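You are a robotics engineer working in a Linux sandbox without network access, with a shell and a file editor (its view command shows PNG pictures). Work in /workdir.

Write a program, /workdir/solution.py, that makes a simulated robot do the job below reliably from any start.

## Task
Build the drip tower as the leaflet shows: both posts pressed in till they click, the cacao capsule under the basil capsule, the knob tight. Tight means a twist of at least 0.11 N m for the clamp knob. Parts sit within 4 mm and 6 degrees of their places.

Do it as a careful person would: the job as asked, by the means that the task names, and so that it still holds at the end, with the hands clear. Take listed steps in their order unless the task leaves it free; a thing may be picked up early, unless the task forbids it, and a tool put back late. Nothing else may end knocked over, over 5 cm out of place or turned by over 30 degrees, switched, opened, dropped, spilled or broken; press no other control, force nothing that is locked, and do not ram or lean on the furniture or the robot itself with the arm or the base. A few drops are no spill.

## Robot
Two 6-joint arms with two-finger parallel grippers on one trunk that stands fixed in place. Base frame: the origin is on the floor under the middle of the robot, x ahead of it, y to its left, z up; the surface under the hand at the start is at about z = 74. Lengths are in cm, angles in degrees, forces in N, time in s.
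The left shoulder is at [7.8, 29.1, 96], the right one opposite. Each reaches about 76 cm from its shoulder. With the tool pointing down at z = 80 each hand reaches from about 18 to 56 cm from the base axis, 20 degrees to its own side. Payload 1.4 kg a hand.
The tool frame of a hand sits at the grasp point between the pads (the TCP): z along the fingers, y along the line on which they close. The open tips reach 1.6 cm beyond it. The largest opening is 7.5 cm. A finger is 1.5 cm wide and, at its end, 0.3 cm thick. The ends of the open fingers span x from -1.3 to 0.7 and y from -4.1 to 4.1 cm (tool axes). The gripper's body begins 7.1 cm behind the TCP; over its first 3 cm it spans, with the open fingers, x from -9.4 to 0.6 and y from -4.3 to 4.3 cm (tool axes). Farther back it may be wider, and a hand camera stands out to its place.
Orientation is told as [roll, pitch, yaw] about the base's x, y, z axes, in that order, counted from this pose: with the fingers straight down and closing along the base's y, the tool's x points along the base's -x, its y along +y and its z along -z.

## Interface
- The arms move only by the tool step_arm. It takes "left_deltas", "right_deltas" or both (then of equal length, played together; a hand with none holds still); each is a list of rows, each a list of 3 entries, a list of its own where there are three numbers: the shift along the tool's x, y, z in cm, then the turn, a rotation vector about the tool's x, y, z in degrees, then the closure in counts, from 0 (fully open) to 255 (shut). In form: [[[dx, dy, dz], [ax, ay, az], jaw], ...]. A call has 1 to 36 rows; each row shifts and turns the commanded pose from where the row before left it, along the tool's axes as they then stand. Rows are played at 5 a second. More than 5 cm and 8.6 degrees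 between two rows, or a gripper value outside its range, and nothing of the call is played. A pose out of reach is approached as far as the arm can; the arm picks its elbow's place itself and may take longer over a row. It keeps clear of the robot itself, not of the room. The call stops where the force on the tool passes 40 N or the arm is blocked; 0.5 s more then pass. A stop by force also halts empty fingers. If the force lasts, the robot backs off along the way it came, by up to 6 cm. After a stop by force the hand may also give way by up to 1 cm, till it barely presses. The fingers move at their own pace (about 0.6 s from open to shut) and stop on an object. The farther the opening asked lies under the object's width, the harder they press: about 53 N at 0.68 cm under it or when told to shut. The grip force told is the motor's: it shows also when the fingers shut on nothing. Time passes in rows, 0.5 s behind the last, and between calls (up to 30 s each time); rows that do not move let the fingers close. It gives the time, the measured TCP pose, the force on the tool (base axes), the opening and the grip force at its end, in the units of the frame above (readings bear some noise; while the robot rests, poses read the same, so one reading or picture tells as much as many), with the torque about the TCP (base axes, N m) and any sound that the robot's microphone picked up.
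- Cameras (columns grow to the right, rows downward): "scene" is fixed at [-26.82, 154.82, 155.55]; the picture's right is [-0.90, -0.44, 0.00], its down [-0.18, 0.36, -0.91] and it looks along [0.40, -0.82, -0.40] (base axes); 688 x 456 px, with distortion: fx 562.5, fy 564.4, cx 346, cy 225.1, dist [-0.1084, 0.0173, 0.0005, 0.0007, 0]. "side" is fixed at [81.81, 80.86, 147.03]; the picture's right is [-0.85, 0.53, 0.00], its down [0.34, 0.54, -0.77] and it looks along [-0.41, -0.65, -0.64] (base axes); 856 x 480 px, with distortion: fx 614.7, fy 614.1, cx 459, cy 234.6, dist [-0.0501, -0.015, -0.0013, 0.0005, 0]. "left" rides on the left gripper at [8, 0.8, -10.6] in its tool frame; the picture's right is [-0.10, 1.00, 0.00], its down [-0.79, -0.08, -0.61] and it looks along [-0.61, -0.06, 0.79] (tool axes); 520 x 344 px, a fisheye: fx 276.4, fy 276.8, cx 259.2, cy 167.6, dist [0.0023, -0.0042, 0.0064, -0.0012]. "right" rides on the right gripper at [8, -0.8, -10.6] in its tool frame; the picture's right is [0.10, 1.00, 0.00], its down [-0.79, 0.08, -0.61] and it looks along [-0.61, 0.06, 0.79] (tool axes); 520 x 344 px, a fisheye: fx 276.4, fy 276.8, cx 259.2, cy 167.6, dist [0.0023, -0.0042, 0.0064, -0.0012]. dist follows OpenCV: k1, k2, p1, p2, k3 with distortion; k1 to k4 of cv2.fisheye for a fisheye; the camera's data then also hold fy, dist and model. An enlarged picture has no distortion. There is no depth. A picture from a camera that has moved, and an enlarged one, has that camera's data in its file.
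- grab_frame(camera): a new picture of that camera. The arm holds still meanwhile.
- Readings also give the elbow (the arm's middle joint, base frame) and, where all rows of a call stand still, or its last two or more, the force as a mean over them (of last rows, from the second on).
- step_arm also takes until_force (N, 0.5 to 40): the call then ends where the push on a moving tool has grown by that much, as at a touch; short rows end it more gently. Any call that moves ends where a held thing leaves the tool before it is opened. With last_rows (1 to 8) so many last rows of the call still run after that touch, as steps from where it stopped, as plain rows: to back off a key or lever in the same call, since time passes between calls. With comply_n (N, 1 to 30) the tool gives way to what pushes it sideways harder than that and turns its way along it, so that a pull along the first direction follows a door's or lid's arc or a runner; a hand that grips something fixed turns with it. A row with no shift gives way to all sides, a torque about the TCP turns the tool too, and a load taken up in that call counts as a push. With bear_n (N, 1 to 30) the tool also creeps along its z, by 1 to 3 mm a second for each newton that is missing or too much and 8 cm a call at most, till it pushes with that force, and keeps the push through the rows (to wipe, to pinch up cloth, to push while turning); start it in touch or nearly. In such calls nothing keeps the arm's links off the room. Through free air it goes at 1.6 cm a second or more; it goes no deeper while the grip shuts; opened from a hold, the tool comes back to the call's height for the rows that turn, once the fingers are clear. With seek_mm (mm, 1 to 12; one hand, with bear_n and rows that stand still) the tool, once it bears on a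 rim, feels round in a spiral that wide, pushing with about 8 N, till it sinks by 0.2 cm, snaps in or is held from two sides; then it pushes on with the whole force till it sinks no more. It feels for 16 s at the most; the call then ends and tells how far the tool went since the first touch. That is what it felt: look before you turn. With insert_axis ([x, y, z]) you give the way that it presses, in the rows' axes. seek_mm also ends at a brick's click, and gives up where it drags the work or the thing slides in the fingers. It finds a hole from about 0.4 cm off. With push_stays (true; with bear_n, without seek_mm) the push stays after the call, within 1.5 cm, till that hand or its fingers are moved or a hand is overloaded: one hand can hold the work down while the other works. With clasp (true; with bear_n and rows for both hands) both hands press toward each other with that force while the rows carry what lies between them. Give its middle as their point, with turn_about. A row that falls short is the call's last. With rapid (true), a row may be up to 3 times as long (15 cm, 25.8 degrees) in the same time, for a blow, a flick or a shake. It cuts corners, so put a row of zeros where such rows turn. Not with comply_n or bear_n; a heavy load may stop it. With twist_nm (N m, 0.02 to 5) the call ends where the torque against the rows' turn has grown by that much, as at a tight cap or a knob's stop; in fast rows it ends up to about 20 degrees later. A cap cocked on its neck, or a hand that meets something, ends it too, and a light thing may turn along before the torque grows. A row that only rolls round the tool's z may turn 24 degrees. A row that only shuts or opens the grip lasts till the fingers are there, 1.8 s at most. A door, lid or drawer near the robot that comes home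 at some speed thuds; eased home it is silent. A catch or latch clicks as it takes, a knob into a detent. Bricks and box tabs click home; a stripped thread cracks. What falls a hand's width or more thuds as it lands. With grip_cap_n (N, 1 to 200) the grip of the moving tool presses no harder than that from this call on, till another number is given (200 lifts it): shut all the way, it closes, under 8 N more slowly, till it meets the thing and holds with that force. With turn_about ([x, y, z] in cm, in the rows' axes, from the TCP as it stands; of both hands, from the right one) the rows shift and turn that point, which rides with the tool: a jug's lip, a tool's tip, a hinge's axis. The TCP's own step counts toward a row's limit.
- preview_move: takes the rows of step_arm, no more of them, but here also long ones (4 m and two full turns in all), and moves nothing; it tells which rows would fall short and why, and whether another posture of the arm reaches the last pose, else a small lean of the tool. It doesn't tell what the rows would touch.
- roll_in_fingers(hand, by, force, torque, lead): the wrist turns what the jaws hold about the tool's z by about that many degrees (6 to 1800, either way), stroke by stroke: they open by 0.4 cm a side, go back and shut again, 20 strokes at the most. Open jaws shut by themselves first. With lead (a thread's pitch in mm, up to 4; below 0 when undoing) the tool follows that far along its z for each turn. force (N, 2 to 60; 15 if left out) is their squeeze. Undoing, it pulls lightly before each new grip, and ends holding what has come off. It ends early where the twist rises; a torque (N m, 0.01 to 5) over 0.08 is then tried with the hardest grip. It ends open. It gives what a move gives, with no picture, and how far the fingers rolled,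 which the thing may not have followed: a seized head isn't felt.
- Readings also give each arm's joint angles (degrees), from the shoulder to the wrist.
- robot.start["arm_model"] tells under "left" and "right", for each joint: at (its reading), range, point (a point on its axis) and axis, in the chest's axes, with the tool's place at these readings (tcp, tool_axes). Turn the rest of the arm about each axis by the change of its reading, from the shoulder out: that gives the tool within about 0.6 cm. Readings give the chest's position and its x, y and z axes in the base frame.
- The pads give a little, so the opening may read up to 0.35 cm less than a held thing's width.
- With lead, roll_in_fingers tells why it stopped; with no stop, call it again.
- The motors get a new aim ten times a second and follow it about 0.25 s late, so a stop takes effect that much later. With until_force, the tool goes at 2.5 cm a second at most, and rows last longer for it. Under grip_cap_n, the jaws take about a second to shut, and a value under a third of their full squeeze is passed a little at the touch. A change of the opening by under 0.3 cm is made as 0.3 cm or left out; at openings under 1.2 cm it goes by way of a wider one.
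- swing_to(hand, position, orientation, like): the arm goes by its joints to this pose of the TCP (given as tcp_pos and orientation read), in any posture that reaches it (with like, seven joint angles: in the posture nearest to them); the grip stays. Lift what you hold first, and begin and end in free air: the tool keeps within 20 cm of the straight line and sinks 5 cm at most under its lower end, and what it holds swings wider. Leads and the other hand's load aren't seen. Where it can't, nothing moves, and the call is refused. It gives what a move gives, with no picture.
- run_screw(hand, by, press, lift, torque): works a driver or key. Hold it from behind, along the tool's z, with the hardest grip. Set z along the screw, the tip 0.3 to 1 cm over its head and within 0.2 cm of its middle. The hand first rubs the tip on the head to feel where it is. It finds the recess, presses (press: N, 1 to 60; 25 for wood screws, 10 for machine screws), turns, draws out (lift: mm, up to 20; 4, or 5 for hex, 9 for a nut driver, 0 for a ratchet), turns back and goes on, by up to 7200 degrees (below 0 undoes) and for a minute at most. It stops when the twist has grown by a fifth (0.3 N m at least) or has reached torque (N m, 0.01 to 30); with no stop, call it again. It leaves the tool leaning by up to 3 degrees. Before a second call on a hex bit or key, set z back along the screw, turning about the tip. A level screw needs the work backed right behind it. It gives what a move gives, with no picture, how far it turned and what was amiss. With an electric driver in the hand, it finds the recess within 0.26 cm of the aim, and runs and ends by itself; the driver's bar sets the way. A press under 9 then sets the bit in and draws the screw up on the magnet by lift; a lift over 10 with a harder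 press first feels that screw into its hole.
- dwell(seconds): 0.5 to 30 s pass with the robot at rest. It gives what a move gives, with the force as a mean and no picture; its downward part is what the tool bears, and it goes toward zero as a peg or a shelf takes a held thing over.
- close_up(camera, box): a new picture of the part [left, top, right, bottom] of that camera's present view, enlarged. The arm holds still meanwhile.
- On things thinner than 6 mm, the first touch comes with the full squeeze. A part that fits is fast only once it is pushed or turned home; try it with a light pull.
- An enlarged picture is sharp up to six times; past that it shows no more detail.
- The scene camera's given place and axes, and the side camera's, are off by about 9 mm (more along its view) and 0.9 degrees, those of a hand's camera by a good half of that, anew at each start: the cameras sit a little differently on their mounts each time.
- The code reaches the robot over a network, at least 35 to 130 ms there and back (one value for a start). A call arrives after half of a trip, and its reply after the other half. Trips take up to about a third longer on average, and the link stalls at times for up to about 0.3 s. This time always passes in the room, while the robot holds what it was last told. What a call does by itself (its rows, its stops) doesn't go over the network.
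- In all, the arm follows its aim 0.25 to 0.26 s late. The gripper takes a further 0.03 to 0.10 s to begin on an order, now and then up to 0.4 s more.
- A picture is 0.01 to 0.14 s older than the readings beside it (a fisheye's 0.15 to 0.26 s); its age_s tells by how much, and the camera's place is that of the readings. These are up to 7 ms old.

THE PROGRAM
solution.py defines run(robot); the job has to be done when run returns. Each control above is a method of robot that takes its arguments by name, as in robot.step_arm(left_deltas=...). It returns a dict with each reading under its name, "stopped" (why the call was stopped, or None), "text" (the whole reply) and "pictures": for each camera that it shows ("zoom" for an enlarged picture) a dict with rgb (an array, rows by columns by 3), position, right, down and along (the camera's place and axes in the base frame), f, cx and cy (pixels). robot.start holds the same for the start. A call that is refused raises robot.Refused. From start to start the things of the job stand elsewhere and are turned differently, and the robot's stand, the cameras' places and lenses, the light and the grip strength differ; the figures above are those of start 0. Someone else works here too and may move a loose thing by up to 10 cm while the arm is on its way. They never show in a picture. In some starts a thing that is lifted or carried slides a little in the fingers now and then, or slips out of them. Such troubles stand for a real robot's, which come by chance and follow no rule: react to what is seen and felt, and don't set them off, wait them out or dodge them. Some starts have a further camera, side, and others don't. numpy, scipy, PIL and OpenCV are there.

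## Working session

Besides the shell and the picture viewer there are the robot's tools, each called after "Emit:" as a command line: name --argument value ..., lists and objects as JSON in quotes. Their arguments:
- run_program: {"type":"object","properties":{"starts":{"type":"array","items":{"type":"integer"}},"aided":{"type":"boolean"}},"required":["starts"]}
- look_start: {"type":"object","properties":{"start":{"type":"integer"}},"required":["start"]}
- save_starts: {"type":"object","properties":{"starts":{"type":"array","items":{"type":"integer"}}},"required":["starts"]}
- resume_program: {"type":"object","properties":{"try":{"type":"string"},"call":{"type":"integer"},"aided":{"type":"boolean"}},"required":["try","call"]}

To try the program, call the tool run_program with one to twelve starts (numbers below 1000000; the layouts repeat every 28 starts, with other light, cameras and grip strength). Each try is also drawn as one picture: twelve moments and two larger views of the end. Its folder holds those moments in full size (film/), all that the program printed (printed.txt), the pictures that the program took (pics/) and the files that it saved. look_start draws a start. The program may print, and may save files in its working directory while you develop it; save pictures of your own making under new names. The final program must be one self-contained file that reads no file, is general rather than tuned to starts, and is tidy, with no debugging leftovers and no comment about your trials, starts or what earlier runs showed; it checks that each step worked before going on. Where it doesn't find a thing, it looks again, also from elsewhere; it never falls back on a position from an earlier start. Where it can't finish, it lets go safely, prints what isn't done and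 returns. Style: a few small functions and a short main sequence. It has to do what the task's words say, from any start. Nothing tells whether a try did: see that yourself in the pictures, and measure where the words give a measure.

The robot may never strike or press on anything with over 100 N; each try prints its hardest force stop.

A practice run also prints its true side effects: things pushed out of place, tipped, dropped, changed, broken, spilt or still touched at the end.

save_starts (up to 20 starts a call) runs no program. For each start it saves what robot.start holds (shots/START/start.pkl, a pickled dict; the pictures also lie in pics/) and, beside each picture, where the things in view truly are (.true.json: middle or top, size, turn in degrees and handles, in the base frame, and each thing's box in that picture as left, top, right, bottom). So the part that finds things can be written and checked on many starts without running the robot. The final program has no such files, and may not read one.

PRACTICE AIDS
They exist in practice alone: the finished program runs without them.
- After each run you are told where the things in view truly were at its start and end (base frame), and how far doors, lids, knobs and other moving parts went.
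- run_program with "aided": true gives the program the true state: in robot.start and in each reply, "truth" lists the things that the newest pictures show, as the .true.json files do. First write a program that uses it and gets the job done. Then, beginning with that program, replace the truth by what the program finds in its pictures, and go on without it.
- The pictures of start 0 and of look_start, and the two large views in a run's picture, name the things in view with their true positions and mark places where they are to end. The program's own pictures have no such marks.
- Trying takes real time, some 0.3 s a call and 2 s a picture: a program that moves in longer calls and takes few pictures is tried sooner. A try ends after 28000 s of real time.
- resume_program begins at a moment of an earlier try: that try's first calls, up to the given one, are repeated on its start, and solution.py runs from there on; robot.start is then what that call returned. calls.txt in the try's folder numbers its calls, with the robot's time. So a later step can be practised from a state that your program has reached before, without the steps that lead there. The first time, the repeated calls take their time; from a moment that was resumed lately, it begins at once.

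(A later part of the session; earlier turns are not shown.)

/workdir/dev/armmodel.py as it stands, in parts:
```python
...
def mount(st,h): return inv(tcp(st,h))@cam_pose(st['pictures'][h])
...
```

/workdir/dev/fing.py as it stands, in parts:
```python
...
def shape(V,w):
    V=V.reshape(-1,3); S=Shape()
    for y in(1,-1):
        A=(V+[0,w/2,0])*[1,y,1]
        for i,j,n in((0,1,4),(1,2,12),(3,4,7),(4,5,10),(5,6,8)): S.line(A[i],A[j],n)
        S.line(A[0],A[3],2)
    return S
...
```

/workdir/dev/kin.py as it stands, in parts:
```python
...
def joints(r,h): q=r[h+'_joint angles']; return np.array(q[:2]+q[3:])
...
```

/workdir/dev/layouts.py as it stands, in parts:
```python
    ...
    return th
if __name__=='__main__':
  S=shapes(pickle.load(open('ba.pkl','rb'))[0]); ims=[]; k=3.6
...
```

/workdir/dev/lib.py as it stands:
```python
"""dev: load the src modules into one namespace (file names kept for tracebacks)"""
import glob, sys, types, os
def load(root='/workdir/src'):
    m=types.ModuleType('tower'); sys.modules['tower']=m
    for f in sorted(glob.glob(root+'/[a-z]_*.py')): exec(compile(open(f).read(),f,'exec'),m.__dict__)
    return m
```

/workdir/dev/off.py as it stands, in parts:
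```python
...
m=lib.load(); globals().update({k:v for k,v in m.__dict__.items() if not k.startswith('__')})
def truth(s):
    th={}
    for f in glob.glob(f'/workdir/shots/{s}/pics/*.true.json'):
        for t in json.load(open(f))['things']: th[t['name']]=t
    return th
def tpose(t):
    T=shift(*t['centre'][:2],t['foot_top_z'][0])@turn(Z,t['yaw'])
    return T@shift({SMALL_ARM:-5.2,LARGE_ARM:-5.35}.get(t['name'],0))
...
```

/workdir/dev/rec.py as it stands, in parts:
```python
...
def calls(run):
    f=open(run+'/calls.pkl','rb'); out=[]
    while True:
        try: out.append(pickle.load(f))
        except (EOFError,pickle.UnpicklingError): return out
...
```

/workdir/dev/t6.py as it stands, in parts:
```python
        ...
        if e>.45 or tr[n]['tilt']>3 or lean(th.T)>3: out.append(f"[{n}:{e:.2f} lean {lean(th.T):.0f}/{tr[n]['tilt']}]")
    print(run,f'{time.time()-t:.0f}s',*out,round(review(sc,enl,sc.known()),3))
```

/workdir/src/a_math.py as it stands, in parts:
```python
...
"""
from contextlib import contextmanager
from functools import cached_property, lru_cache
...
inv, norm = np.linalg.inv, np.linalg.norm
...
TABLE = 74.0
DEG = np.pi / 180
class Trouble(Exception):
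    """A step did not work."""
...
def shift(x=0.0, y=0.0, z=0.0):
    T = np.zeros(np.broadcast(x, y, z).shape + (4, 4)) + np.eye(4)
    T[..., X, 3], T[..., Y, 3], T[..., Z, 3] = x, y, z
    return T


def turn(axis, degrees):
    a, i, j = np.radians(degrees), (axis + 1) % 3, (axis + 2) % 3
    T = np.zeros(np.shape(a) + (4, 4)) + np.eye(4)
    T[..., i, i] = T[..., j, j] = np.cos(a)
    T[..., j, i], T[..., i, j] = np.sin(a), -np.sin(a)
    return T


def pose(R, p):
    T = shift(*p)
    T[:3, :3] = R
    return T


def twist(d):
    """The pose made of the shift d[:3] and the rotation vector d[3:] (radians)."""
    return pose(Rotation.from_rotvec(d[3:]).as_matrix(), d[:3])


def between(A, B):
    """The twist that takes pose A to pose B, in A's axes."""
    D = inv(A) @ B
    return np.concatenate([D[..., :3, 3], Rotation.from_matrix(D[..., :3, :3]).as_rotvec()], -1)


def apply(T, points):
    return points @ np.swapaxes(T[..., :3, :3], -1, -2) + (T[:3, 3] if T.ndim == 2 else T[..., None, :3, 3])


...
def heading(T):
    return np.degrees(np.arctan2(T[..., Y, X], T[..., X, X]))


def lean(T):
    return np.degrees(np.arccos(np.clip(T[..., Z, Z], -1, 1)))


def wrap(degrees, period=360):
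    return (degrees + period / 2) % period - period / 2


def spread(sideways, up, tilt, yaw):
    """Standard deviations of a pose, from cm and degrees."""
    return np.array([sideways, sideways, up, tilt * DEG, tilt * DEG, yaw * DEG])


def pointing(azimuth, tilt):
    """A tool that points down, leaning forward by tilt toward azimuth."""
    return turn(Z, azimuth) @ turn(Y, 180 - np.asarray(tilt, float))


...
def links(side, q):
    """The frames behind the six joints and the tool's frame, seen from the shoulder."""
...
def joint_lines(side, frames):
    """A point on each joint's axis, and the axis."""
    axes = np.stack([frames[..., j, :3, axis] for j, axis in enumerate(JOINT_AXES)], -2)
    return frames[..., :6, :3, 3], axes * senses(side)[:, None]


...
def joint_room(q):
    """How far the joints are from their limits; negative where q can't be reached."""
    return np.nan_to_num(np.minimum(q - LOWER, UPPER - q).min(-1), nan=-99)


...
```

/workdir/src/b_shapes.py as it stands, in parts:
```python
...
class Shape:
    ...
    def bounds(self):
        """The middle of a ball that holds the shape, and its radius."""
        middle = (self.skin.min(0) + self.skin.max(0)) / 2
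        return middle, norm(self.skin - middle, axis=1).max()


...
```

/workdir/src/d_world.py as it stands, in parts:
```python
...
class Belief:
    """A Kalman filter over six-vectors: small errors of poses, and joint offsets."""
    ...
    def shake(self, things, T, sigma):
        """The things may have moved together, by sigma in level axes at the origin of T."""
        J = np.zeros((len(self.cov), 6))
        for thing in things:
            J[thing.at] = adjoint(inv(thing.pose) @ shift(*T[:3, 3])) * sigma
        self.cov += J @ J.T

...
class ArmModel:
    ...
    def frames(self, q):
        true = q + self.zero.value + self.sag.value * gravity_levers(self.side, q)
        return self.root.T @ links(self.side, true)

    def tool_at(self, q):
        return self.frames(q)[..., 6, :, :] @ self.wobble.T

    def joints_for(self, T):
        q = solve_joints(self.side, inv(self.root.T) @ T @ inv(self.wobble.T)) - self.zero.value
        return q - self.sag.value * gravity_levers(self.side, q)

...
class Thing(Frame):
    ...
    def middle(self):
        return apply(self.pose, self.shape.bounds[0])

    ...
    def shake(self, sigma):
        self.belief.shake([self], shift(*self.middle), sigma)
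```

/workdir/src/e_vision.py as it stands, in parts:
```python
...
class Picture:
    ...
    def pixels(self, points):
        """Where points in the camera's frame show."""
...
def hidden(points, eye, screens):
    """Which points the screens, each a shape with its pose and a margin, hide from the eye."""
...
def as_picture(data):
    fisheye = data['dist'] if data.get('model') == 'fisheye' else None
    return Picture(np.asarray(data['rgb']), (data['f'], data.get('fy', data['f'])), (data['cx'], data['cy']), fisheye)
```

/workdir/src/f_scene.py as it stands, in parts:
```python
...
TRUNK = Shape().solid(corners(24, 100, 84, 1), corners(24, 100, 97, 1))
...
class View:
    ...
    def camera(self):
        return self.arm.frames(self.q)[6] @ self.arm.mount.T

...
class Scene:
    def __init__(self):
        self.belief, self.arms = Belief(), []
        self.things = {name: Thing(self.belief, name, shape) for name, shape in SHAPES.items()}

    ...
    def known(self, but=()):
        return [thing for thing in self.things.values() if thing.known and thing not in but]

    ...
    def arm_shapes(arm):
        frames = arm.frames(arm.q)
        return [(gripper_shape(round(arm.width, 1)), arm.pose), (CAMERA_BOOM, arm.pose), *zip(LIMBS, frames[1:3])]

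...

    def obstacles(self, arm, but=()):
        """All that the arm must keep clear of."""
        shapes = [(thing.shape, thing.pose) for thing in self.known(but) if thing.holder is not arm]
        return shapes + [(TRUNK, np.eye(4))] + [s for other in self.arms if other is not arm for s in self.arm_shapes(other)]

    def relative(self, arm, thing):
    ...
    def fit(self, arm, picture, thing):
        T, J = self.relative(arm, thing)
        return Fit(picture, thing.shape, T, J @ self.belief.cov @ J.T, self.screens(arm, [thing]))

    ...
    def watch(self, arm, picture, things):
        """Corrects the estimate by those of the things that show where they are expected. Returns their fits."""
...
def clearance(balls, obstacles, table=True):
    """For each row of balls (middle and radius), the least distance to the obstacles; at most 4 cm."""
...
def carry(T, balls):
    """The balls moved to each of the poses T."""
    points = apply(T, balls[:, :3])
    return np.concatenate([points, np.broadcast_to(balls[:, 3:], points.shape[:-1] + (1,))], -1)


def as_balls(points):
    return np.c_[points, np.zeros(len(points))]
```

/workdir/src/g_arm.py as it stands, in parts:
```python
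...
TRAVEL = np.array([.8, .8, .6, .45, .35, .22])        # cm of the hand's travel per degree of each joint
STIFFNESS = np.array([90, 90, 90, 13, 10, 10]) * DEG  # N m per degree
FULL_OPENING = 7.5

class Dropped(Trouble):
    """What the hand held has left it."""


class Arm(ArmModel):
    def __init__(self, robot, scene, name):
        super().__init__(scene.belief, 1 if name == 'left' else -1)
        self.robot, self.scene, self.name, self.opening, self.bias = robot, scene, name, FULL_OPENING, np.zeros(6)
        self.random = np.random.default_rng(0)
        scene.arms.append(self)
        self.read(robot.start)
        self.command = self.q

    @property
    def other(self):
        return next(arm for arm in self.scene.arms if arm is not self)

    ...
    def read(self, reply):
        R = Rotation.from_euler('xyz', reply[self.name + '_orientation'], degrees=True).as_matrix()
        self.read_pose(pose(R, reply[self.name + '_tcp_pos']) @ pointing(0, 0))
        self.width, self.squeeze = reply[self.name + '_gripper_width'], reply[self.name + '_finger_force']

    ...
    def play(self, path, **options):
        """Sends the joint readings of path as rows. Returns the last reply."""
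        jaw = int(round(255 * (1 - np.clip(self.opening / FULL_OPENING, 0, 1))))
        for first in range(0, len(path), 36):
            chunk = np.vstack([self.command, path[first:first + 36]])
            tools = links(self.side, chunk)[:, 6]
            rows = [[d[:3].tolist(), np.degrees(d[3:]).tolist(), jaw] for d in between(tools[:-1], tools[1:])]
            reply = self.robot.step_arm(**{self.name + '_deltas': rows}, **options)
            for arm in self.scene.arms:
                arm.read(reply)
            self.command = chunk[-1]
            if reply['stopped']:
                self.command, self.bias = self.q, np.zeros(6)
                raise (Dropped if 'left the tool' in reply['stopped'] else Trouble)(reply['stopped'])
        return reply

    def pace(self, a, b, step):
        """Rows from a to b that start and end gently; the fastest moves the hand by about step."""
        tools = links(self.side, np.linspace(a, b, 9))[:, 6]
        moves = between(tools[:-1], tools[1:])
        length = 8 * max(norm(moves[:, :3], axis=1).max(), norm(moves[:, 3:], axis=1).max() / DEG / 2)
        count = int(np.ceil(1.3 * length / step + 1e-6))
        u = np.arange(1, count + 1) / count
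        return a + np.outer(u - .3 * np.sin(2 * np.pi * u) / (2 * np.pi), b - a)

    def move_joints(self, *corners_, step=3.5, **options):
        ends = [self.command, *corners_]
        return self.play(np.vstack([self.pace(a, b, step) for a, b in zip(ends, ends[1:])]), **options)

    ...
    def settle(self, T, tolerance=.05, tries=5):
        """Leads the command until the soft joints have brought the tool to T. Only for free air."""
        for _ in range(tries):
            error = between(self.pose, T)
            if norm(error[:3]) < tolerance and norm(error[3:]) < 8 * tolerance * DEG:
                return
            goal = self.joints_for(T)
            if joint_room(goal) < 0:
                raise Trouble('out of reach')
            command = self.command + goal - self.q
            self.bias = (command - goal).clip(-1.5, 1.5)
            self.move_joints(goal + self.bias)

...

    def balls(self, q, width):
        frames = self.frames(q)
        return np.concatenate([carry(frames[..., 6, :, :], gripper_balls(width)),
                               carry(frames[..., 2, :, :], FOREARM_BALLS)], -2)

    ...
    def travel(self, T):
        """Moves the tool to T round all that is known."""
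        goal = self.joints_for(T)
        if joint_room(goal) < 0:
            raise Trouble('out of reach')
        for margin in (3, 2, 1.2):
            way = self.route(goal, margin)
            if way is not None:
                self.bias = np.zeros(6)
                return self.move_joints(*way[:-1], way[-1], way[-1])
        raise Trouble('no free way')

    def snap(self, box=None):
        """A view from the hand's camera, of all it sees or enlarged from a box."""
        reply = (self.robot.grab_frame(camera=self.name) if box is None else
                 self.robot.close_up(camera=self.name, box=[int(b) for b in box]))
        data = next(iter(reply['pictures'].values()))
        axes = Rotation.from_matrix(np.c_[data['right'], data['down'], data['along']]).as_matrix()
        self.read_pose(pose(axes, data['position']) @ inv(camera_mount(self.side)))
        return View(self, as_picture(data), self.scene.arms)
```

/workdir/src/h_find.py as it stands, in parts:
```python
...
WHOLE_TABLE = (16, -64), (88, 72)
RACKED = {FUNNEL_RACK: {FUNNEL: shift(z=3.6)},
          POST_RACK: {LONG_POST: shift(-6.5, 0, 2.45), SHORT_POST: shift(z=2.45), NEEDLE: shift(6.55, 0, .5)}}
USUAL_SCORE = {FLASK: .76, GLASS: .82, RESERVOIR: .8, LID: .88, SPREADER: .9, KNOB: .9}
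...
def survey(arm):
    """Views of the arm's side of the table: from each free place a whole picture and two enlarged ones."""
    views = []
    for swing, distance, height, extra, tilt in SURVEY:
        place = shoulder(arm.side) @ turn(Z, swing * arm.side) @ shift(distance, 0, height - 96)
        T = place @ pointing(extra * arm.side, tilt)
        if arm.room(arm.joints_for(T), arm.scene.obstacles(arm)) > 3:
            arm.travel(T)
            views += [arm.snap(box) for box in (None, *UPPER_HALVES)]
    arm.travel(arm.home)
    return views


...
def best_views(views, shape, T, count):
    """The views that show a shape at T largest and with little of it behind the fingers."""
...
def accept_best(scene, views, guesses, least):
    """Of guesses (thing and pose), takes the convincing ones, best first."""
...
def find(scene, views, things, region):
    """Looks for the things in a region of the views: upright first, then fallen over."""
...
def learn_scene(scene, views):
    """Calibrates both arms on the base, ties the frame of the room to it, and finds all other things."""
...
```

```bash
cd /workdir/src; python3 - <<'E'
s=open('g_arm.py').read()
a=s.index('    def pace(self'); b=s.index('    def balls(self')
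s=s[:a]+'''    def move_joints(self, *corners_):
        """Moves by the joints from corner to corner, about 3.5 cm a row at the fastest."""
        path = []
        for a, b in zip([self.command, *corners_], corners_):
            tools = links(self.side, np.linspace(a, b, 9))[:, 6]
            path += list(a + np.outer(eased(8 * extent(between(tools[:-1], tools[1:])).max() / 3.5), b - a))
        self.play(np.array(path))

    def slide(self, T, step=1.0):
        """Moves the tool straight to T, about step cm a row. Returns the last reply."""
        start = self.tool_at(self.command)
        move = between(start, self.tool_at(self.reach(T) + self.bias))
        return self.play(self.reach(np.array([start @ twist(u * move) for u in eased(extent(move) / step)])))

    def reach(self, T):
        q = self.joints_for(T)
        if np.min(joint_room(q)) < 0:
            raise Trouble(f'the {self.name} arm cannot reach that far')
        return q

    def correct(self, T, tip, axes=(1, 1, 1)):
        """Biases the command against most of what a point of the tool lacks to its place at T. Returns that lack."""
        place, skew = apply(T, tip), T[:3, :3] @ between(self.pose, T)[3:]
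        miss = (place - apply(self.pose, tip)) * axes
        fix = twist(.7 * np.r_[miss, skew * (norm(skew) > .6 * DEG)])
        self.bias = (self.bias + self.reach(shift(*place) @ fix @ shift(*-place) @ T) - self.reach(T)).clip(-3, 3)
        return norm(miss)

    def settle(self, T, tip=np.zeros(3), tolerance=.04):
        """Brings the tool to T in spite of its soft joints. Only for free air."""
        self.slide(T)
        for _ in range(4):
            if norm(apply(T, tip) - apply(self.pose, tip)) < tolerance:
                return
            self.correct(T, tip)
            self.slide(T)

    def levers(self):
        """Maps a force (N) and a torque (N m) at the pads to how far the joints give, in degrees."""
        points, axes = joint_lines(self.side, self.frames(self.q))
        return np.c_[np.cross(axes, (self.pose @ PAD)[:3, 3] - points) / 100, axes] / STIFFNESS[:, None]

    @property
    def effort(self):
        """The force and torque that the hand exerts, judged by how far the joints trail their command."""
        levers = self.levers() * STIFFNESS[:, None]
        return np.linalg.solve(levers.T @ levers + 2e-4 * np.eye(6), levers.T @ (STIFFNESS * (self.command - self.q)))

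    def push(self, T, effort, step=1.0):
        """Aims at T while exerting this force and torque."""
        self.bias = self.levers() @ effort
        return self.slide(T, step)

    def relax(self):
        self.push(self.pose, np.zeros(6))

    def set_opening(self, opening, **options):
        self.opening = opening
        self.play(np.array([self.command] * 2), **options)

'''+s[b:]
s=s.replace('''class Dropped(Trouble):
    """What the hand held has left it."""
''','''class Dropped(Trouble):
    """What the hand held has left it."""


def extent(moves):
    """The size of twists in cm, with two degrees counting as one cm."""
    return np.maximum(norm(moves[..., :3], axis=-1), norm(moves[..., 3:], axis=-1) / DEG / 2)


def eased(length):
    """Fractions of a move that starts and ends gently and has steps of at most 1 / length."""
    u = np.linspace(0, 1, 1 + int(np.ceil(1.3 * length + 1e-6)))[1:]
    return u - .3 * np.sin(2 * np.pi * u) / (2 * np.pi)
''')
s=s.replace('''            self.command = chunk[-1]
''','''            self.command, self.scene.at_rest = chunk[-1], False
''')
s=s.replace('''        goal = self.joints_for(T)
        if joint_room(goal) < 0:
            raise Trouble('out of reach')
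        for margin in (3, 2, 1.2):''','''        goal = self.reach(T)
        for margin in (3, 2, 1.2):''')
s=s.replace('''self.move_joints(*way[:-1], way[-1], way[-1])
        raise Trouble('no free way')''','''self.move_joints(*way)
        raise Trouble(f'there is no free way for the {self.name} arm')

    def park(self):
        if extent(between(self.pose, self.home)) > 3:
            self.travel(self.home)''')
s=s.replace('''        reply = (self.robot.grab_frame''','''        if not self.scene.at_rest:
            self.rest(.5)
        reply = (self.robot.grab_frame''')
s=s.replace('''    def snap(self''','''    def rest(self, seconds):
        reply, self.scene.at_rest = self.robot.dwell(seconds=seconds), True
        for arm in self.scene.arms:
            arm.read(reply)

    def snap(self''')
open('g_arm.py','w').write(s)
s=open('f_scene.py').read()
s=s.replace("self.belief, self.arms = Belief(), []","self.belief, self.arms, self.built, self.at_rest = Belief(), [], [], True")
s=s.replace('''    def obstacles(self, arm, but=()):
        """All that the arm must keep clear of."""
        shapes = [(thing.shape, thing.pose) for thing in self.known(but) if thing.holder is not arm]
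        return shapes + [(TRUNK, np.eye(4))] + [s for other in self.arms if other is not arm for s in self.arm_shapes(other)]
''','''    def furniture(self, but=()):
        """The things that no hand holds, and the robot's trunk, as shapes with poses."""
        return [(thing.shape, thing.pose) for thing in self.known(but) if not thing.holder] + [(TRUNK, np.eye(4))]

    def obstacles(self, arm):
        """All that the arm must keep clear of."""
        load = [(thing.shape, thing.pose) for thing in self.known() if thing.holder is arm.other]
        return self.furniture() + self.arm_shapes(arm.other) + load
''')
open('f_scene.py','w').write(s)
s=open('h_find.py').read()
s=s.replace("    arm.travel(arm.home)\n","    arm.park()\n")
open('h_find.py','w').write(s)
E
cat > i_look.py <<'E'


# ---------------------------------------------------------------- close looks

class Lost(Trouble):
    """A thing is not where it was seen last."""

    def __init__(self, thing):
        super().__init__(f'the {thing.name} is not where it was')
        self.thing = thing


def zoom(arm, point, radius):
    """A view enlarged to a ball round the point."""
    seen = apply(inv(arm.camera), point)
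    centre = arm.lens.pixels(seen)
    half = np.clip(1.15 * radius / norm(seen) * arm.lens.focal[0], 55, 170)
    centre = centre.clip(half + 1, arm.lens.size - half - 1)
    return arm.snap(np.r_[centre - half, centre + half])


def look(arm, point, radius, first=()):
    """Corrects the estimate by a close look round the point, beginning with the things in first. Returns the fits."""
    near = [thing for thing in arm.scene.known(first) if norm(thing.middle - point) < radius + thing.shape.bounds[1] + 3]
    return arm.scene.watch(arm, zoom(arm, point, radius).picture, [*first, *near])


def is_seen(thing, fit):
    return fit.score > .72 * USUAL_SCORE.get(thing.name, .95)


def viewpoint(arm, point, things, avoid=(), tilt=35):
    """A free pose from which the arm sees the things round the point, across the lines of sight in avoid."""
    scene = arm.scene
    azimuths, tilts, distances = (a.ravel() for a in np.meshgrid(np.arange(-150, 151, 10), np.arange(-5, 66, 10), (9, 13, 19)))
    tools = shift(*point) @ pointing(azimuths, tilts) @ shift(z=-distances)
    q, eyes = arm.joints_for(tools), apply(tools, arm.mount.T[None, :3, 3])[:, 0]
    sights = (point - eyes) / norm(point - eyes, axis=1, keepdims=True)
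    costs = ((tilts - tilt) / 30) ** 2 + distances / 10 + norm((q - arm.q) * TRAVEL, axis=1) / 100
    costs += sum(3 * (sights @ line / norm(line)) ** 4 for line in avoid)
    usable = np.flatnonzero(joint_room(q) > 6)
    usable = usable[arm.room(q[usable], scene.obstacles(arm)) > 3]
    if not len(usable):
        raise Trouble(f'the {arm.name} arm finds no place to look from')
    usable = usable[np.argsort(costs[usable])[:40]]
    screens = [(shape, T, -.05) for shape, T in scene.obstacles(arm)]
    for thing in things:
        points = apply(thing.pose, thing.shape.points)
        points = points[np.argsort(norm(points - point, axis=1))[:50]]
        costs[usable] += [4 * hidden(points, eye, screens).mean() for eye in eyes[usable]]
    return tools[usable[np.argmin(costs[usable])]]


def nearest_arm(scene, point):
    return min(scene.arms, key=lambda arm: bool(arm.held) * 100 + norm(arm.root.T[:2, 3] - point[:2]))


def views_round(arm, point, radius):
    """Whole and enlarged views of the table round a point, from three places."""
    views, sights = [], []
    for _ in range(3):
        arm.travel(viewpoint(arm, point + [0, 0, 5], [], sights, tilt=10))
        views += [arm.snap(), zoom(arm, point, radius)]
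        sights.append(point - arm.camera[:3, 3])
    return views


def check_neighbours(scene, views):
    """Forgets the loose things that no longer show where the views should show them."""
    for thing in scene.known(scene.built):
        clear = [v for v in best_views(views, thing.shape, thing.pose, 3) if norm(v.camera[:3, 3] - thing.middle) < 40]
        fits = []
        for view in clear:
            with view:
                fits.append(scene.fit(view.arm, view.picture, thing))
        fits = [fit for fit in fits if fit.count > .3 * len(thing.shape.points)]
        if fits and not thing.holder and not any(is_seen(thing, fit) for fit in fits):
            thing.known = False


def search(scene, thing):
    """Finds a lost thing again: round its last place first, then all over the table."""
    point = np.r_[thing.middle[:2], TABLE + 2]
    thing.put(thing.pose, np.zeros(6))
    rack = next((scene[name] for name, parts in RACKED.items() if thing.name in parts), None)
    thing.known, arm = False, nearest_arm(scene, point)
    arm.other.park()
    arm.opening = FULL_OPENING
    views = views_round(arm, point, 12)
    for region in ((point[:2] - 15, point[:2] + 15), WHOLE_TABLE):
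        if region is WHOLE_TABLE:
            arm.park()
            views = [view for arm in scene.arms if not arm.held for view in survey(arm)]
        check_neighbours(scene, views)
        if rack and rack.known:
            accept_best(scene, views, [(thing, rack.pose @ RACKED[rack.name][thing.name])], .85)
        find(scene, views, [t for t in scene.things.values() if not t.known], region)
        if thing.known:
            return
    raise Trouble(f'the {thing.name} cannot be found')
E
cat > j_grasp.py <<'E'


# ---------------------------------------------------------------- choosing grasps

GRIPS = {  # the squeeze, and for each grip the pads' place on the part (x, z) and the part's width there
    FLASK: (20, (0, 2.7, 5.58), (0, 6.1, 3.0)), FUNNEL: (15, (0, 2.5, 4.8)), GLASS: (20, (0, 5.3, 4.86)),
    RESERVOIR: (20, (0, 5.2, 5.46), (0, 6.2, 5.46)), FILTER: (25, (0, 6.6, .58)), CACAO: (15, (0, 1.7, 4.32)),
    BASIL: (15, (0, 1.7, 4.32)), SPREADER: (20, (0, 1.05, 5.12)), LID: (20, (0, 1.05, 5.76)), KNOB: (25, (0, 1.8, 3.1)),
    NEEDLE: (20, (0, 7.2, 1.71)), SMALL_ARM: (60, (3.5, .8, 1.8)), LARGE_ARM: (60, (3.4, .8, 1.8)),
    LONG_POST: (60, (0, 7, 2.79), (0, 9.5, 2.79), (0, 12, 2.79)), SHORT_POST: (60, (0, 6, 2.79), (0, 8.5, 2.79))}
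TILTS = np.r_[-10:60:5, 60:121:10]
STAND_OFF = 7
Grasp = namedtuple('Grasp', 'cost arm T width')  # T is the tool's pose in the part's frame


def alike(shape):
    """The turns that leave a shape as it is."""
    return turn(Z, np.arange(shape.symmetry) * 360 / shape.symmetry)


def opening_for(width):
    return min(max(width + 1.7, 2.6), FULL_OPENING)


def grasp_costs(arm, thing, P, grasps, width, rise, obstacles):
    """How awkward it is to take or leave the thing at P with each of the grasps; inf where it can't be done."""
    tools = P @ grasps
    q = arm.joints_for(np.array([tools, tools @ shift(z=-3), tools @ shift(z=-STAND_OFF), shift(z=rise) @ tools]))
    room, costs = joint_room(q).min(0), np.full(grasps.shape[:-2], np.inf)
    usable = room > 4
    if usable.any():
        q = q[:, usable]
        balls = arm.balls(q, opening_for(width))
        gaps = np.minimum(clearance(balls, obstacles, False).min(0), 2 * clearance(balls[:3], [(thing.shape, P)], False).min(0))
        over_table = balls[0, ..., Z] - balls[0, ..., 3] - TABLE - .7 * (balls[0, ..., 3] > 0)
        free = (gaps > .15) & (over_table.min(-1) > .05)
        costs[usable] = np.where(free, .5 / np.maximum(gaps, .1) + 12 / room[usable] + ((q[0, :, 4] - 90) / 50) ** 2
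                                 + (q[0, :, 5] / 100) ** 2 + ((180 - lean(tools[usable]) - 15) / 35) ** 2, np.inf)
    return costs


def rise_from(scene, thing):
    """How far the thing has to be lifted to come free."""
    others = scene.furniture([thing])
    heights = np.arange(2, 13)
    free = clearance(carry(shift(z=heights) @ thing.pose, as_balls(thing.shape.skin)), others) > 1
    return heights[free.argmax()]


def plan_transfer(scene, thing, P, rise, ignoring=()):
    """The best grasp by which the thing can be both taken and left at P, coming from rise above; or None."""
    obstacles, plans, lift = scene.furniture([thing, *ignoring]), [], rise_from(scene, thing)
    azimuths = [0, 180] if thing.shape.symmetry == 1 else [0]
    for arm in scene.arms:
        for x, z, width in GRIPS[thing.name][1:]:
            grasps = shift(x, 0, z) @ pointing(*np.meshgrid(azimuths, TILTS)).reshape(-1, 1, 4, 4) @ inv(PAD)
            grasps = alike(thing.shape) @ grasps
            taking = grasp_costs(arm, thing, thing.pose, grasps, width, lift, obstacles)
            usable = np.isfinite(taking).any(1)
            costs = taking[usable] + grasp_costs(arm, thing, P, grasps[usable], width, rise, obstacles).min(1)[:, None]
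            if np.isfinite(costs).any():
                plans.append(Grasp(costs.min(), arm, grasps[usable].reshape(-1, 4, 4)[costs.argmin()], width))
    return min(plans, key=lambda plan: plan.cost, default=None)


def best_turn(arm, thing, P, rise):
    """Of the turns that leave the held thing as it is, the one that suits the hand best at P."""
    turns = alike(thing.shape)
    costs = grasp_costs(arm, thing, P, turns @ inv(thing.T), arm.width, rise, arm.scene.furniture())
    if not np.isfinite(costs).any():
        raise Trouble(f'the {thing.name} cannot be set down as it is held')
    return turns[costs.argmin()]


def rest_places(scene, thing, keep_out):
    """Poses on free parts of the table, best first: near, roomy, upright, and turned the way the tower needs."""
    spots = shift(*np.mgrid[34:53:3, -44:47:3].reshape(2, -1), TABLE)
    ways = [(abs(yaw) / 15, turn(Z, 180 + yaw)) for yaw in (range(-135, 136, 15) if thing.shape.symmetry == 1 else [0])]
    if lean(thing.pose) > 10:
        ways += [(6 + abs(yaw) / 15, turn(Z, 180 + yaw) @ turn(Y, lean(thing.pose))) for yaw in range(-120, 121, 30)]
    places = []
    for cost, way in ways:
        poses = spots @ shift(*-apply(way, thing.shape.bounds[0])[:2], -apply(way, thing.shape.skin)[:, Z].min()) @ way
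        balls = carry(poses, np.c_[thing.shape.skin, np.full(len(thing.shape.skin), 2)])
        gaps = 2 + clearance(balls, scene.furniture([thing]) + keep_out, False)
        radii = np.min([norm(spots[:, :2, 3] - arm.root.T[:2, 3], axis=1) for arm in scene.arms], 0)
        costs = cost + 12 / np.maximum(gaps, .1) + norm(spots[:, :3, 3] - thing.middle, axis=1) / 15 + np.abs(radii - 38) / 8
        costs += 20 * (balls[..., X].min(1) < 29)
        places += [(costs[i], poses[i]) for i in np.argsort(costs)[:25] if gaps[i] > 2]
    return [P for _, P in sorted(places, key=lambda place: place[0])]
E
cat > k_handle.py <<'E'


# ---------------------------------------------------------------- taking and leaving a part

SLIP = spread(.15, .15, 2, 2)


def sight(arm, thing, sigma):
    """A close look at a thing that may have moved by about sigma."""
    radius = thing.shape.bounds[1] + 1.5
    thing.shake(sigma)
    if not is_seen(thing, look(arm, thing.middle, radius, [thing])[thing]):
        thing.shake(4 * sigma)
        if not is_seen(thing, look(arm, thing.middle, radius + 2, [thing])[thing]):
            raise Lost(thing)


def take(thing, grasp):
    """Picks the thing up and lifts it free."""
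    arm, scene = grasp.arm, grasp.arm.scene
    arm.other.park()
    arm.opening, rise = opening_for(grasp.width), rise_from(scene, thing)
    arm.travel(thing.pose @ grasp.T @ shift(z=-STAND_OFF))
    sight(arm, thing, spread(.15, .02, .3, 2) if lean(thing.pose) < 4 else SLIP)
    arm.slide(thing.pose @ grasp.T @ shift(z=-2.5), 1.5)
    sight(arm, thing, spread(.03, .01, .1, .3))
    arm.settle(thing.pose @ grasp.T @ shift(z=-.8), tolerance=.06)
    arm.slide(thing.pose @ grasp.T, .4)
    arm.set_opening(0, grip_cap_n=GRIPS[thing.name][0])
    if not -.5 < arm.width - grasp.width < .35:
        let_go(arm, grasp.width)
        raise Lost(thing)
    thing.put(thing.pose, spread(.1, .05, 1, 1.5), like=thing, holder=arm)
    arm.slide(shift(z=rise) @ arm.pose, .7)
    sight(arm, thing, SLIP / 2)


def let_go(arm, width):
    """Opens the hand and draws it back."""
    arm.relax()
    if thing := arm.held:
        thing.put(thing.pose, spread(.06, .06, .7, .7), like=thing)
    arm.set_opening(opening_for(width))
    arm.slide(arm.pose @ shift(z=-STAND_OFF))


def lower(arm, thing, P, height, until=-.3):
    """Lowers the held thing along the z of P, from height above P. Returns how far above P it came to rest."""
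    tip = thing.T[:3, 3]
    for step in itertools.count():
        height = max(height - (.25 if step < 5 or height < .8 else .6), until)
        T = P @ shift(z=height) @ inv(thing.T)
        arm.slide(T, .3)
        reached = (inv(P) @ thing.pose)[Z, 3]
        if reached > height + .3 or height == until:
            return reached
        if step < 4:
            arm.correct(T, tip, (1, 1, 0))


def put_down(arm, thing, P):
    """Sets the held thing on the table at P."""
    P = P @ best_turn(arm, thing, P, 3)
    level = inv(P) @ shift(*P[:3, 3])
    arm.travel(shift(z=3) @ P @ inv(thing.T))
    sight(arm, thing, SLIP)
    arm.settle(shift(z=.6) @ P @ inv(thing.T), tolerance=.06)
    for height in np.arange(.3, -.9, -.25):
        arm.slide(shift(z=height) @ P @ inv(thing.T), .3)
        if thing.pose[Z, 3] > P[Z, 3] + height + .2:
            break
    let_go(arm, arm.width)
    sight(arm, thing, SLIP)


def set_aside(scene, thing, keep_out=()):
    """Moves a loose thing to a free and handy place on the table."""
    for P in rest_places(scene, thing, list(keep_out))[:120]:
        if grasp := plan_transfer(scene, thing, P, 3):
            take(thing, grasp)
            return put_down(grasp.arm, thing, P)
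    raise Trouble(f'the {thing.name} cannot be taken from where it is')
E
cat > l_base.py <<'E'


# ---------------------------------------------------------------- drawing the base into the reach of both arms

BASE_GOAL = np.array([39, -4, 180])
RECESS_FLOOR = shift(RECESS_X, 0, 2.4)
TIP = shift(.1, 0, 1.45)


def flat_pose(place):
    return shift(place[..., 0], place[..., 1], TABLE) @ turn(Z, place[..., 2])


def base_gaps(places, thing):
    """How near the base comes to the thing at each of its places (x, y, yaw)."""
    points = apply(thing.pose, thing.shape.skin)
    local = apply(inv(flat_pose(places)), points[points[:, Z] < TABLE + 8][::2])
    return norm((np.abs(local[..., :2]) - [10, 5.8]).clip(0), axis=-1).min(-1)


def plan_drag(scene):
    """A way for the base (rows of x, y, yaw) that passes the racks, and the loose things that are in that way."""
    base, random = scene[BASE], np.random.default_rng(0)
    start = np.r_[base.pose[:2, 3], 180 + wrap(heading(base.pose) - 180)]
    offsets = random.uniform(-1, 1, (1500, 3)) * [2.5, 4, 12]
    goals = BASE_GOAL + offsets
    vias = start + (goals - start) * random.uniform(-.2, 1.2, (1500, 3)).clip(0, 1) + random.normal(0, 1, (1500, 3)) * [3, 5, 0]
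    vias[:, 0] = vias[:, 0].clip(34, max(start[0], 45))
    ways = np.concatenate([np.linspace(start, vias, 10, False), np.linspace(vias, goals, 10)]).swapaxes(0, 1)
    costs = norm(np.diff(ways, axis=1) * [1, 1, .2], axis=2).sum(1) / 25 + norm(offsets / [2.5, 4, 12], axis=1) / 2
    blocks = {}
    for thing in scene.known([base]):
        gaps = base_gaps(ways, thing)
        need = np.minimum(np.linspace(gaps[0, 0] - .3, gaps[0, 0] + 6, 20), np.r_[[2] * 19, 3])
        blocks[thing] = (gaps < need).any(1)
        fixed = thing.name in RACKED or any(thing.name in parts for parts in RACKED.values())
        costs += blocks[thing] * (100 if fixed else 2 if thing.name == RESERVOIR else 1)
    best = costs.argmin()
    if costs[best] > 100:
        raise Trouble('there is no free way for the base')
    return ways[best], [thing for thing in blocks if blocks[thing][best]]


def fine(way):
    """The way in steps of at most 1 cm or 4 degrees."""
    along = np.r_[0, norm(np.diff(way, axis=0) * [1, 1, .25], axis=1).cumsum()]
    return np.array([np.interp(np.linspace(0, along[-1], int(along[-1]) + 2), along, c) for c in way.T]).T


def plan_stroke(scene, way):
    """The arm, and its pose in the base's frame, that can follow most of the way; and for how many steps."""
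    azimuths, tilts = (a.ravel() for a in np.meshgrid(np.arange(0, 360, 10), np.arange(0, 61, 5)))
    holds = RECESS_FLOOR @ pointing(azimuths, tilts) @ inv(TIP)
    holds = shift(z=.6 * np.sin(tilts * DEG)) @ holds
    plans = []
    for arm in scene.arms:
        q = arm.joints_for(np.concatenate([flat_pose(way[:1])[:, None] @ holds @ shift(z=-5), flat_pose(way)[:, None] @ holds]))
        usable = np.minimum.accumulate(joint_room(q) > 14)
        usable[usable] = clearance(arm.balls(q[usable], 5.4), scene.furniture([scene[BASE]])) > 1.5
        counts = np.minimum.accumulate(usable).sum(0) - 1
        worth = np.minimum(counts, 25) / (1 + (tilts / 25) ** 2) * (counts >= min(4, len(way)))
        plans.append((worth.max(), arm, holds[worth.argmax()], counts[worth.argmax()]))
    worth, *plan = max(plans, key=lambda plan: plan[0])
    if worth <= 0:
        raise Trouble('the base cannot be reached')
    return plan


def drag(arm, base, hold, way):
    """Spreads the fingers in the base's recess and draws the base along the way, bearing down on it."""
    down = np.array([0, 0, -7, 0, 0, 0.])
    arm.other.park()
    arm.opening = 4
    arm.travel(base.pose @ hold @ shift(z=-5))
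    sight(arm, base, spread(.15, 0, 0, 1))
    arm.settle(shift(z=.8) @ base.pose @ hold, tolerance=.08)
    arm.slide(base.pose @ hold, .3)
    arm.push(base.pose @ hold, down / 2, .3)
    arm.set_opening(FULL_OPENING, grip_cap_n=200)
    base.put(base.pose, spread(.1, 0, 0, 1), like=base, holder=arm)
    effort, height = down, arm.pose[Z, 3]
    for place in [*way[1:], way[-1], way[-1]]:
        if arm.width > 6.2 or norm(effort[:2]) > 28:
            break
        T = flat_pose(place) @ inv(base.T)
        arm.push(T, effort)
        effort = (.3 * effort + .7 * arm.effort) * [1, 1, 0, 1, 1, 1] + down
    arm.push(arm.pose, down / 2)
    base.put(flat_pose(np.r_[base.pose[:2, 3], heading(base.pose)]), spread(1, 0, 0, 6))
    arm.set_opening(4)
    arm.relax()
    arm.slide(arm.pose @ shift(z=-STAND_OFF))
    sight(arm, base, spread(.3, 0, 0, 2))


def base_is_near(scene):
    T = scene[BASE].pose
    return (np.abs(np.r_[T[:2, 3] - BASE_GOAL[:2], wrap(heading(T) - BASE_GOAL[2])]) < [4, 6, 17]).all()


def bring_base_nearer(scene):
    """One move toward having the base in place: a thing out of its way, or a stroke."""
    way, blockers = plan_drag(scene)
    if blockers:
        swept = [(SHAPES[BASE], T) for T in flat_pose(way[::-2])]
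        return set_aside(scene, min(blockers, key=lambda thing: thing.middle[X]), swept)
    arm, hold, count = plan_stroke(scene, fine(way))
    drag(arm, scene[BASE], hold, fine(way)[:count])
E
cat > m_build.py <<'E'


# ---------------------------------------------------------------- building the tower

Step = namedtuple('Step', 'name support x z entry release')  # entry: how far over its seat the part begins to go in
LEAFLET = [
    Step(FLASK, BASE, RECESS_X, 2.4, .55, 0), Step(FUNNEL, FLASK, 0, 5.5, 1.0, 0),
    Step(LONG_POST, BASE, SOCKET_X, .85, 2.1, 0), Step(SMALL_ARM, LONG_POST, 0, 13.57, 1.65, 0),
    Step(SHORT_POST, LONG_POST, 0, 13.08, 2.1, 0), Step(GLASS, SMALL_ARM, ARM_REACH, -2.11, 3.1, 0),
    Step(FILTER, GLASS, 0, 1.2, 5.6, 0), Step(CACAO, FILTER, 0, .43, 6.85, 4.4), Step(BASIL, FILTER, 0, 2.55, 4.7, 2.3),
    Step(SPREADER, GLASS, 0, 6.28, 2.2, 0), Step(LARGE_ARM, SHORT_POST, 0, 10.33, 2.8, 0),
    Step(KNOB, SHORT_POST, 0, 11.88, 1.25, 0), Step(RESERVOIR, LARGE_ARM, ARM_REACH, -1.91, 2.9, 0),
    Step(LID, RESERVOIR, 0, 6.73, .6, 0), Step(NEEDLE, LID, 0, -4.99, 6.5, 0)]
HOVER = .45


def seat(scene, step):
    """Where the part belongs: on its support, and turned as the base is."""
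    support = scene[step.support]
    if support.shape.symmetry > 4:
        return support.pose @ turn(Z, heading(scene[BASE].pose) - heading(support.pose)) @ shift(step.x, 0, step.z)
    turns = support.pose @ alike(support.shape)
    return turns[np.abs(wrap(heading(turns) - heading(scene[BASE].pose))).argmin()] @ shift(step.x, 0, step.z)


def mouth(scene, step):
    return (seat(scene, step) @ shift(z=step.entry))[:3, 3]


def look_from_both_sides(scene, step, point):
    """Returns whether the part showed."""
    thing = scene[step.name]
    fits = [look(arm, point, 5, [scene[step.support], thing])[thing] for arm in scene.arms]
    return any(is_seen(thing, fit) for fit in fits)


def line_up(arm, step, spin, offset):
    """Brings the held part right over its seat, by looking from both sides."""
    scene, thing, doubt = arm.scene, arm.held, SLIP
    for _ in range(5):
        thing.shake(doubt)
        seen = look_from_both_sides(scene, step, mouth(scene, step) + [0, 0, 1])
        if not seen and doubt[0] > SLIP[0]:
            raise Lost(thing)
        doubt = SLIP / 6 if seen else 4 * SLIP
        P = seat(scene, step) @ shift(*offset, step.entry + HOVER) @ spin
        miss = between(thing.pose, P)
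        if seen and norm(miss[:2]) < .05 and abs(miss[Z]) < .15 and norm(miss[3:]) < 1.2 * DEG:
            return
        if seen:
            arm.settle(P @ inv(thing.T), thing.T[:3, 3])


def insert(arm, step):
    """Sets the held part into its seat; where it catches on the rim, lifts it and tries a little aside."""
    scene, thing = arm.scene, arm.held
    spin = best_turn(arm, thing, seat(scene, step) @ shift(z=step.release), step.entry - step.release + 2)
    arm.travel(seat(scene, step) @ shift(z=step.entry + 1.5) @ spin @ inv(thing.T))
    point = mouth(scene, step)
    arm.other.opening = FULL_OPENING
    arm.other.travel(viewpoint(arm.other, point, [thing, scene[step.support]], [point - arm.camera[:3, 3]]))
    for offset in [(0, 0), (0, 0), (.08, 0), (-.08, 0), (0, .08), (0, -.08)]:
        line_up(arm, step, spin, offset)
        P = seat(scene, step) @ shift(*offset, step.release) @ spin
        left = lower(arm, thing, P, step.entry + HOVER - step.release, 0 if step.release else -.4)
        if left < FIRM.get(step.name, .3):
            return P
        arm.slide(P @ shift(z=step.entry + HOVER - step.release) @ inv(thing.T), .5)
    raise Trouble(f'the {thing.name} does not go in')


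FIRM = {LONG_POST: 1.5, SHORT_POST: 1.5, KNOB: 1.5}


def press_home(arm, P):
    """Presses the held post down, harder and harder, till it clicks."""
    for force in range(8, 50, 4):
        thing = arm.held
        reply = arm.push(P @ shift(z=(inv(P) @ thing.pose)[Z, 3]) @ inv(thing.T), np.array([0, 0, -force, 0, 0, 0]), .5)
        if 'click' in reply['text']:
            return
    raise Trouble('the post does not click')


def screw_tight(arm, P):
    pass


def check_seated(scene, step):
    thing = scene[step.name]
    thing.put(seat(scene, step) if step.release else thing.pose, spread(.1, .2, 1.5, 1.5), like=thing)
    seen = look_from_both_sides(scene, step, thing.middle)
    miss = inv(seat(scene, step)) @ thing.pose
    if not seen:
        raise Lost(thing)
    if norm(miss[:3, 3]) > .4 or lean(miss) > 5:
        raise Trouble(f'the {thing.name} does not sit right')


def build_in(scene, step):
    """One move toward having the part in its seat: a new grip by way of the table, or the step itself."""
    thing = scene[step.name]
    grasp = plan_transfer(scene, thing, seat(scene, step) @ shift(z=step.release), step.entry - step.release + 2)
    if not grasp:
        return set_aside(scene, thing)
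    take(thing, grasp)
    P = insert(grasp.arm, step)
    if step.name in (LONG_POST, SHORT_POST):
        press_home(grasp.arm, P)
    if step.name == KNOB:
        screw_tight(grasp.arm, P)
    let_go(grasp.arm, grasp.width)
    check_seated(scene, step)
    scene.built.append(thing)
E
cat > z_main.py <<'E'


# ---------------------------------------------------------------- the job

def persist(scene, done, move, tries):
    """Repeats a move till done() holds, finding again whatever gets lost on the way."""
    for _ in range(tries):
        if done():
            return
        try:
            move()
        except Lost as lost:
            search(scene, lost.thing)
    if not done():
        raise Trouble('it took too many tries')


def explore(scene):
    for arm in scene.arms:
        arm.park()
    learn_scene(scene, [view for arm in scene.arms for view in survey(arm)])


def run(robot):
    scene = Scene()
    for name in ('left', 'right'):
        Arm(robot, scene, name)
    explore(scene)
    persist(scene, lambda: base_is_near(scene), lambda: bring_base_nearer(scene), 20)
    for step in LEAFLET:
        persist(scene, lambda: scene[step.name] in scene.built, lambda: build_in(scene, step), 6)
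E
python3 - <<'E'
s=open('a_math.py').read()
s=s.replace("from contextlib","import itertools\nfrom collections import namedtuple\nfrom contextlib")
open('a_math.py','w').write(s)
s=open('g_arm.py').read()
s=s.replace('''        self.command = self.q

''','''        self.command, self.lens = self.q, as_picture(robot.start['pictures'][name])

''',1)
open('g_arm.py','w').write(s)
E
cd ../dev; python3 -c "
from off import *
L=rec.calls('../runs/012_start0'); print(L[1][2]['text']); print(list(L[1][2]))"
```

```text
t: 2.3
left_tcp_pos: [29.35, 15.68, 96.92]
left_orientation: [0.1, 0.7, 0.1]
left_wrist_force: [-0.5, -0.3, -0.3]
left_moment: [0.01, -0.03, 0.0]
left_gripper_width: 7.5
left_finger_force: 0.1
left_joint angles: [27.2, 9.4, 0.0, 96.9, 74.3, 89.8, 27.3]
left_elbow: [11.61, 27.1, 122.0]
right_tcp_pos: [29.95, -47.02, 102.08]
right_orientation: [-0.1, -20.3, -29.8]
right_wrist_force: [0.2, -0.4, -0.8]
right_moment: [-0.06, 0.01, 0.0]
right_gripper_width: 7.5
right_finger_force: 0.1
right_joint angles: [-35.6, -3.9, 0.0, 98.9, 64.6, 88.1, -5.5]
right_elbow: [6.2, -30.1, 122.29]
right joints allow a turn about the tool's z of: [130.0, -120.0]
chest position: [0.01, -0.01, 95.98]
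chest axes: [[1.0, 0.0, 0.0], [0.0, 1.0, 0.0], [0.0, 0.0, 1.0]]
['stopped', 'text', 't', 'left_tcp_pos', 'left_orientation', 'left_wrist_force', 'left_moment', 'left_gripper_width', 'left_finger_force', 'left_joint angles', 'left_elbow', 'right_tcp_pos', 'right_orientation', 'right_wrist_force', 'right_moment', 'right_gripper_width', 'right_finger_force', 'right_joint angles', 'right_elbow', "right joints allow a turn about the tool's z of", 'chest position', 'chest axes', 'truth', 'pictures']
```

```bash
cd /workdir/dev; cat > dry.py <<'E'
"""planning only: perfect robot, no vision"""
from off import *
import traceback
class Fake:
    def __init__(s,start): s.start=start; s.n=0
def setup(n):
    st=pickle.load(open(f'/workdir/shots/{n}/start.pkl','rb')); sc=Scene(); R=Fake(st); arms=[Arm(R,sc,k) for k in('left','right')]; tr=truth(n)
    for k,t in tr.items():
        T=tpose(t)
        if k==RESERVOIR and t['tilt']>5:
            near=min((x for x in tr if x!=k),key=lambda x:norm(np.subtract(tr[x]['centre'],t['centre']))); d=np.subtract(tr[near]['centre'],t['centre'])
            W=turn(Z,np.degrees(np.arctan2(d[1],d[0])) if t['tilt']<50 else 200)@turn(Y,t['tilt']); T=shift(*(np.array(t['centre'])-apply(W,SHAPES[k].bounds[0]))[:2],74-apply(W,SHAPES[k].skin)[:,2].min())@W
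        sc[k].put(T,np.zeros(6))
    d=np.subtract(tr[NEEDLE]['centre'],tr[LONG_POST]['centre'])
    sc[POST_RACK].put(shift(*tr[SHORT_POST]['centre'][:2],74)@turn(Z,np.degrees(np.arctan2(d[1],d[0]))),np.zeros(6))
    sc[FUNNEL_RACK].put(shift(*tr[FUNNEL]['centre'][:2],74)@turn(Z,tr[FUNNEL]['yaw']-90),np.zeros(6))
    for a in arms: a.q=a.command=a.joints_for(a.home)
    return sc
def play(s,path,**k):
    s.robot.n+=1; s.command=path[-1]; s.q=path[-1]-s.bias; s.width=s.opening if s.opening>0 else s.want; return {'text':'click'}
Arm.play=play
Arm.set_opening=lambda s,o,**k:(setattr(s,'opening',5.4 if k.get('grip_cap_n')==200 else o),s.play([s.command]))
Arm.effort=property(lambda s:np.zeros(6))
m.sight=lambda *a:None; m.look_from_both_sides=lambda *a:True
out=[]
def wrapf(name,f):
    g=getattr(m,name)
    def w(*a,**k): f(*a,**k); return g(*a,**k)
    setattr(m,name,w)
def ft(th,g):
    g.arm.want=g.width; out.append(f"{th.name.split()[0 if th.name in(CACAO,BASIL,LONG_POST,SHORT_POST,SMALL_ARM,LARGE_ARM) else -1][:5]}:{g.arm.name[0]}{180-lean(g.T):.0f}({g.cost:.0f})")
wrapf('take',ft); wrapf('put_down',lambda a,t,P:out.append(f'>({P[0,3]:.0f},{P[1,3]:.0f})')); wrapf('drag',lambda a,b,h,w:out.append(f'drag:{a.name[0]}{180-lean(h):.0f}x{len(w)}'))
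if __name__=='__main__':
  for n in map(int,sys.argv[1:]):
    sc=setup(n); out.clear(); t=time.time()
    try:
        m.persist(sc,lambda:base_is_near(sc),lambda:m.bring_base_nearer(sc),20); out.append('|')
        for step in LEAFLET: m.persist(sc,lambda:sc[step.name] in sc.built,lambda:m.build_in(sc,step),6)
    except Trouble as e: out.append('FAIL '+str(e)+' @'+'/'.join(f.name for f in traceback.extract_tb(e.__traceback__)[3:]))
    print(n,f'{time.time()-t:.0f}s',*out,flush=True)
E
export OMP_NUM_THREADS=1 OPENBLAS_NUM_THREADS=1; python3 dry.py 0 1 2 & python3 dry.py 4 6 9; wait
```

```text
4 3s small:l10(3) >(48,31) drag:l10x18 | flask:l20(1) FAIL the small flask does not sit right @build_in/check_seated
0 5s small:r20(1) >(48,-29) large:r5(4) >(55,-25) drag:l0x26 | flask:l20(1) FAIL the small flask does not sit right @build_in/check_seated
6 5s knob:l15(1) >(43,25) flask:r20(1) >(43,-38) drag:l0x19 | flask:r20(1) FAIL the small flask does not sit right @build_in/check_seated
1 4s small:r15(2) >(42,-38) large:r20(2) >(51,-17) drag:l0x16 | flask:l20(1) FAIL the small flask does not sit right @build_in/check_seated
9 3s basil:r20(1) >(43,-20) drag:l0x19 | flask:l10(2) FAIL the small flask does not sit right @build_in/check_seated
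2 3s small:r20(1) >(42,-26) drag:l20x27 | flask:l20(1) FAIL the small flask does not sit right @build_in/check_seated
```

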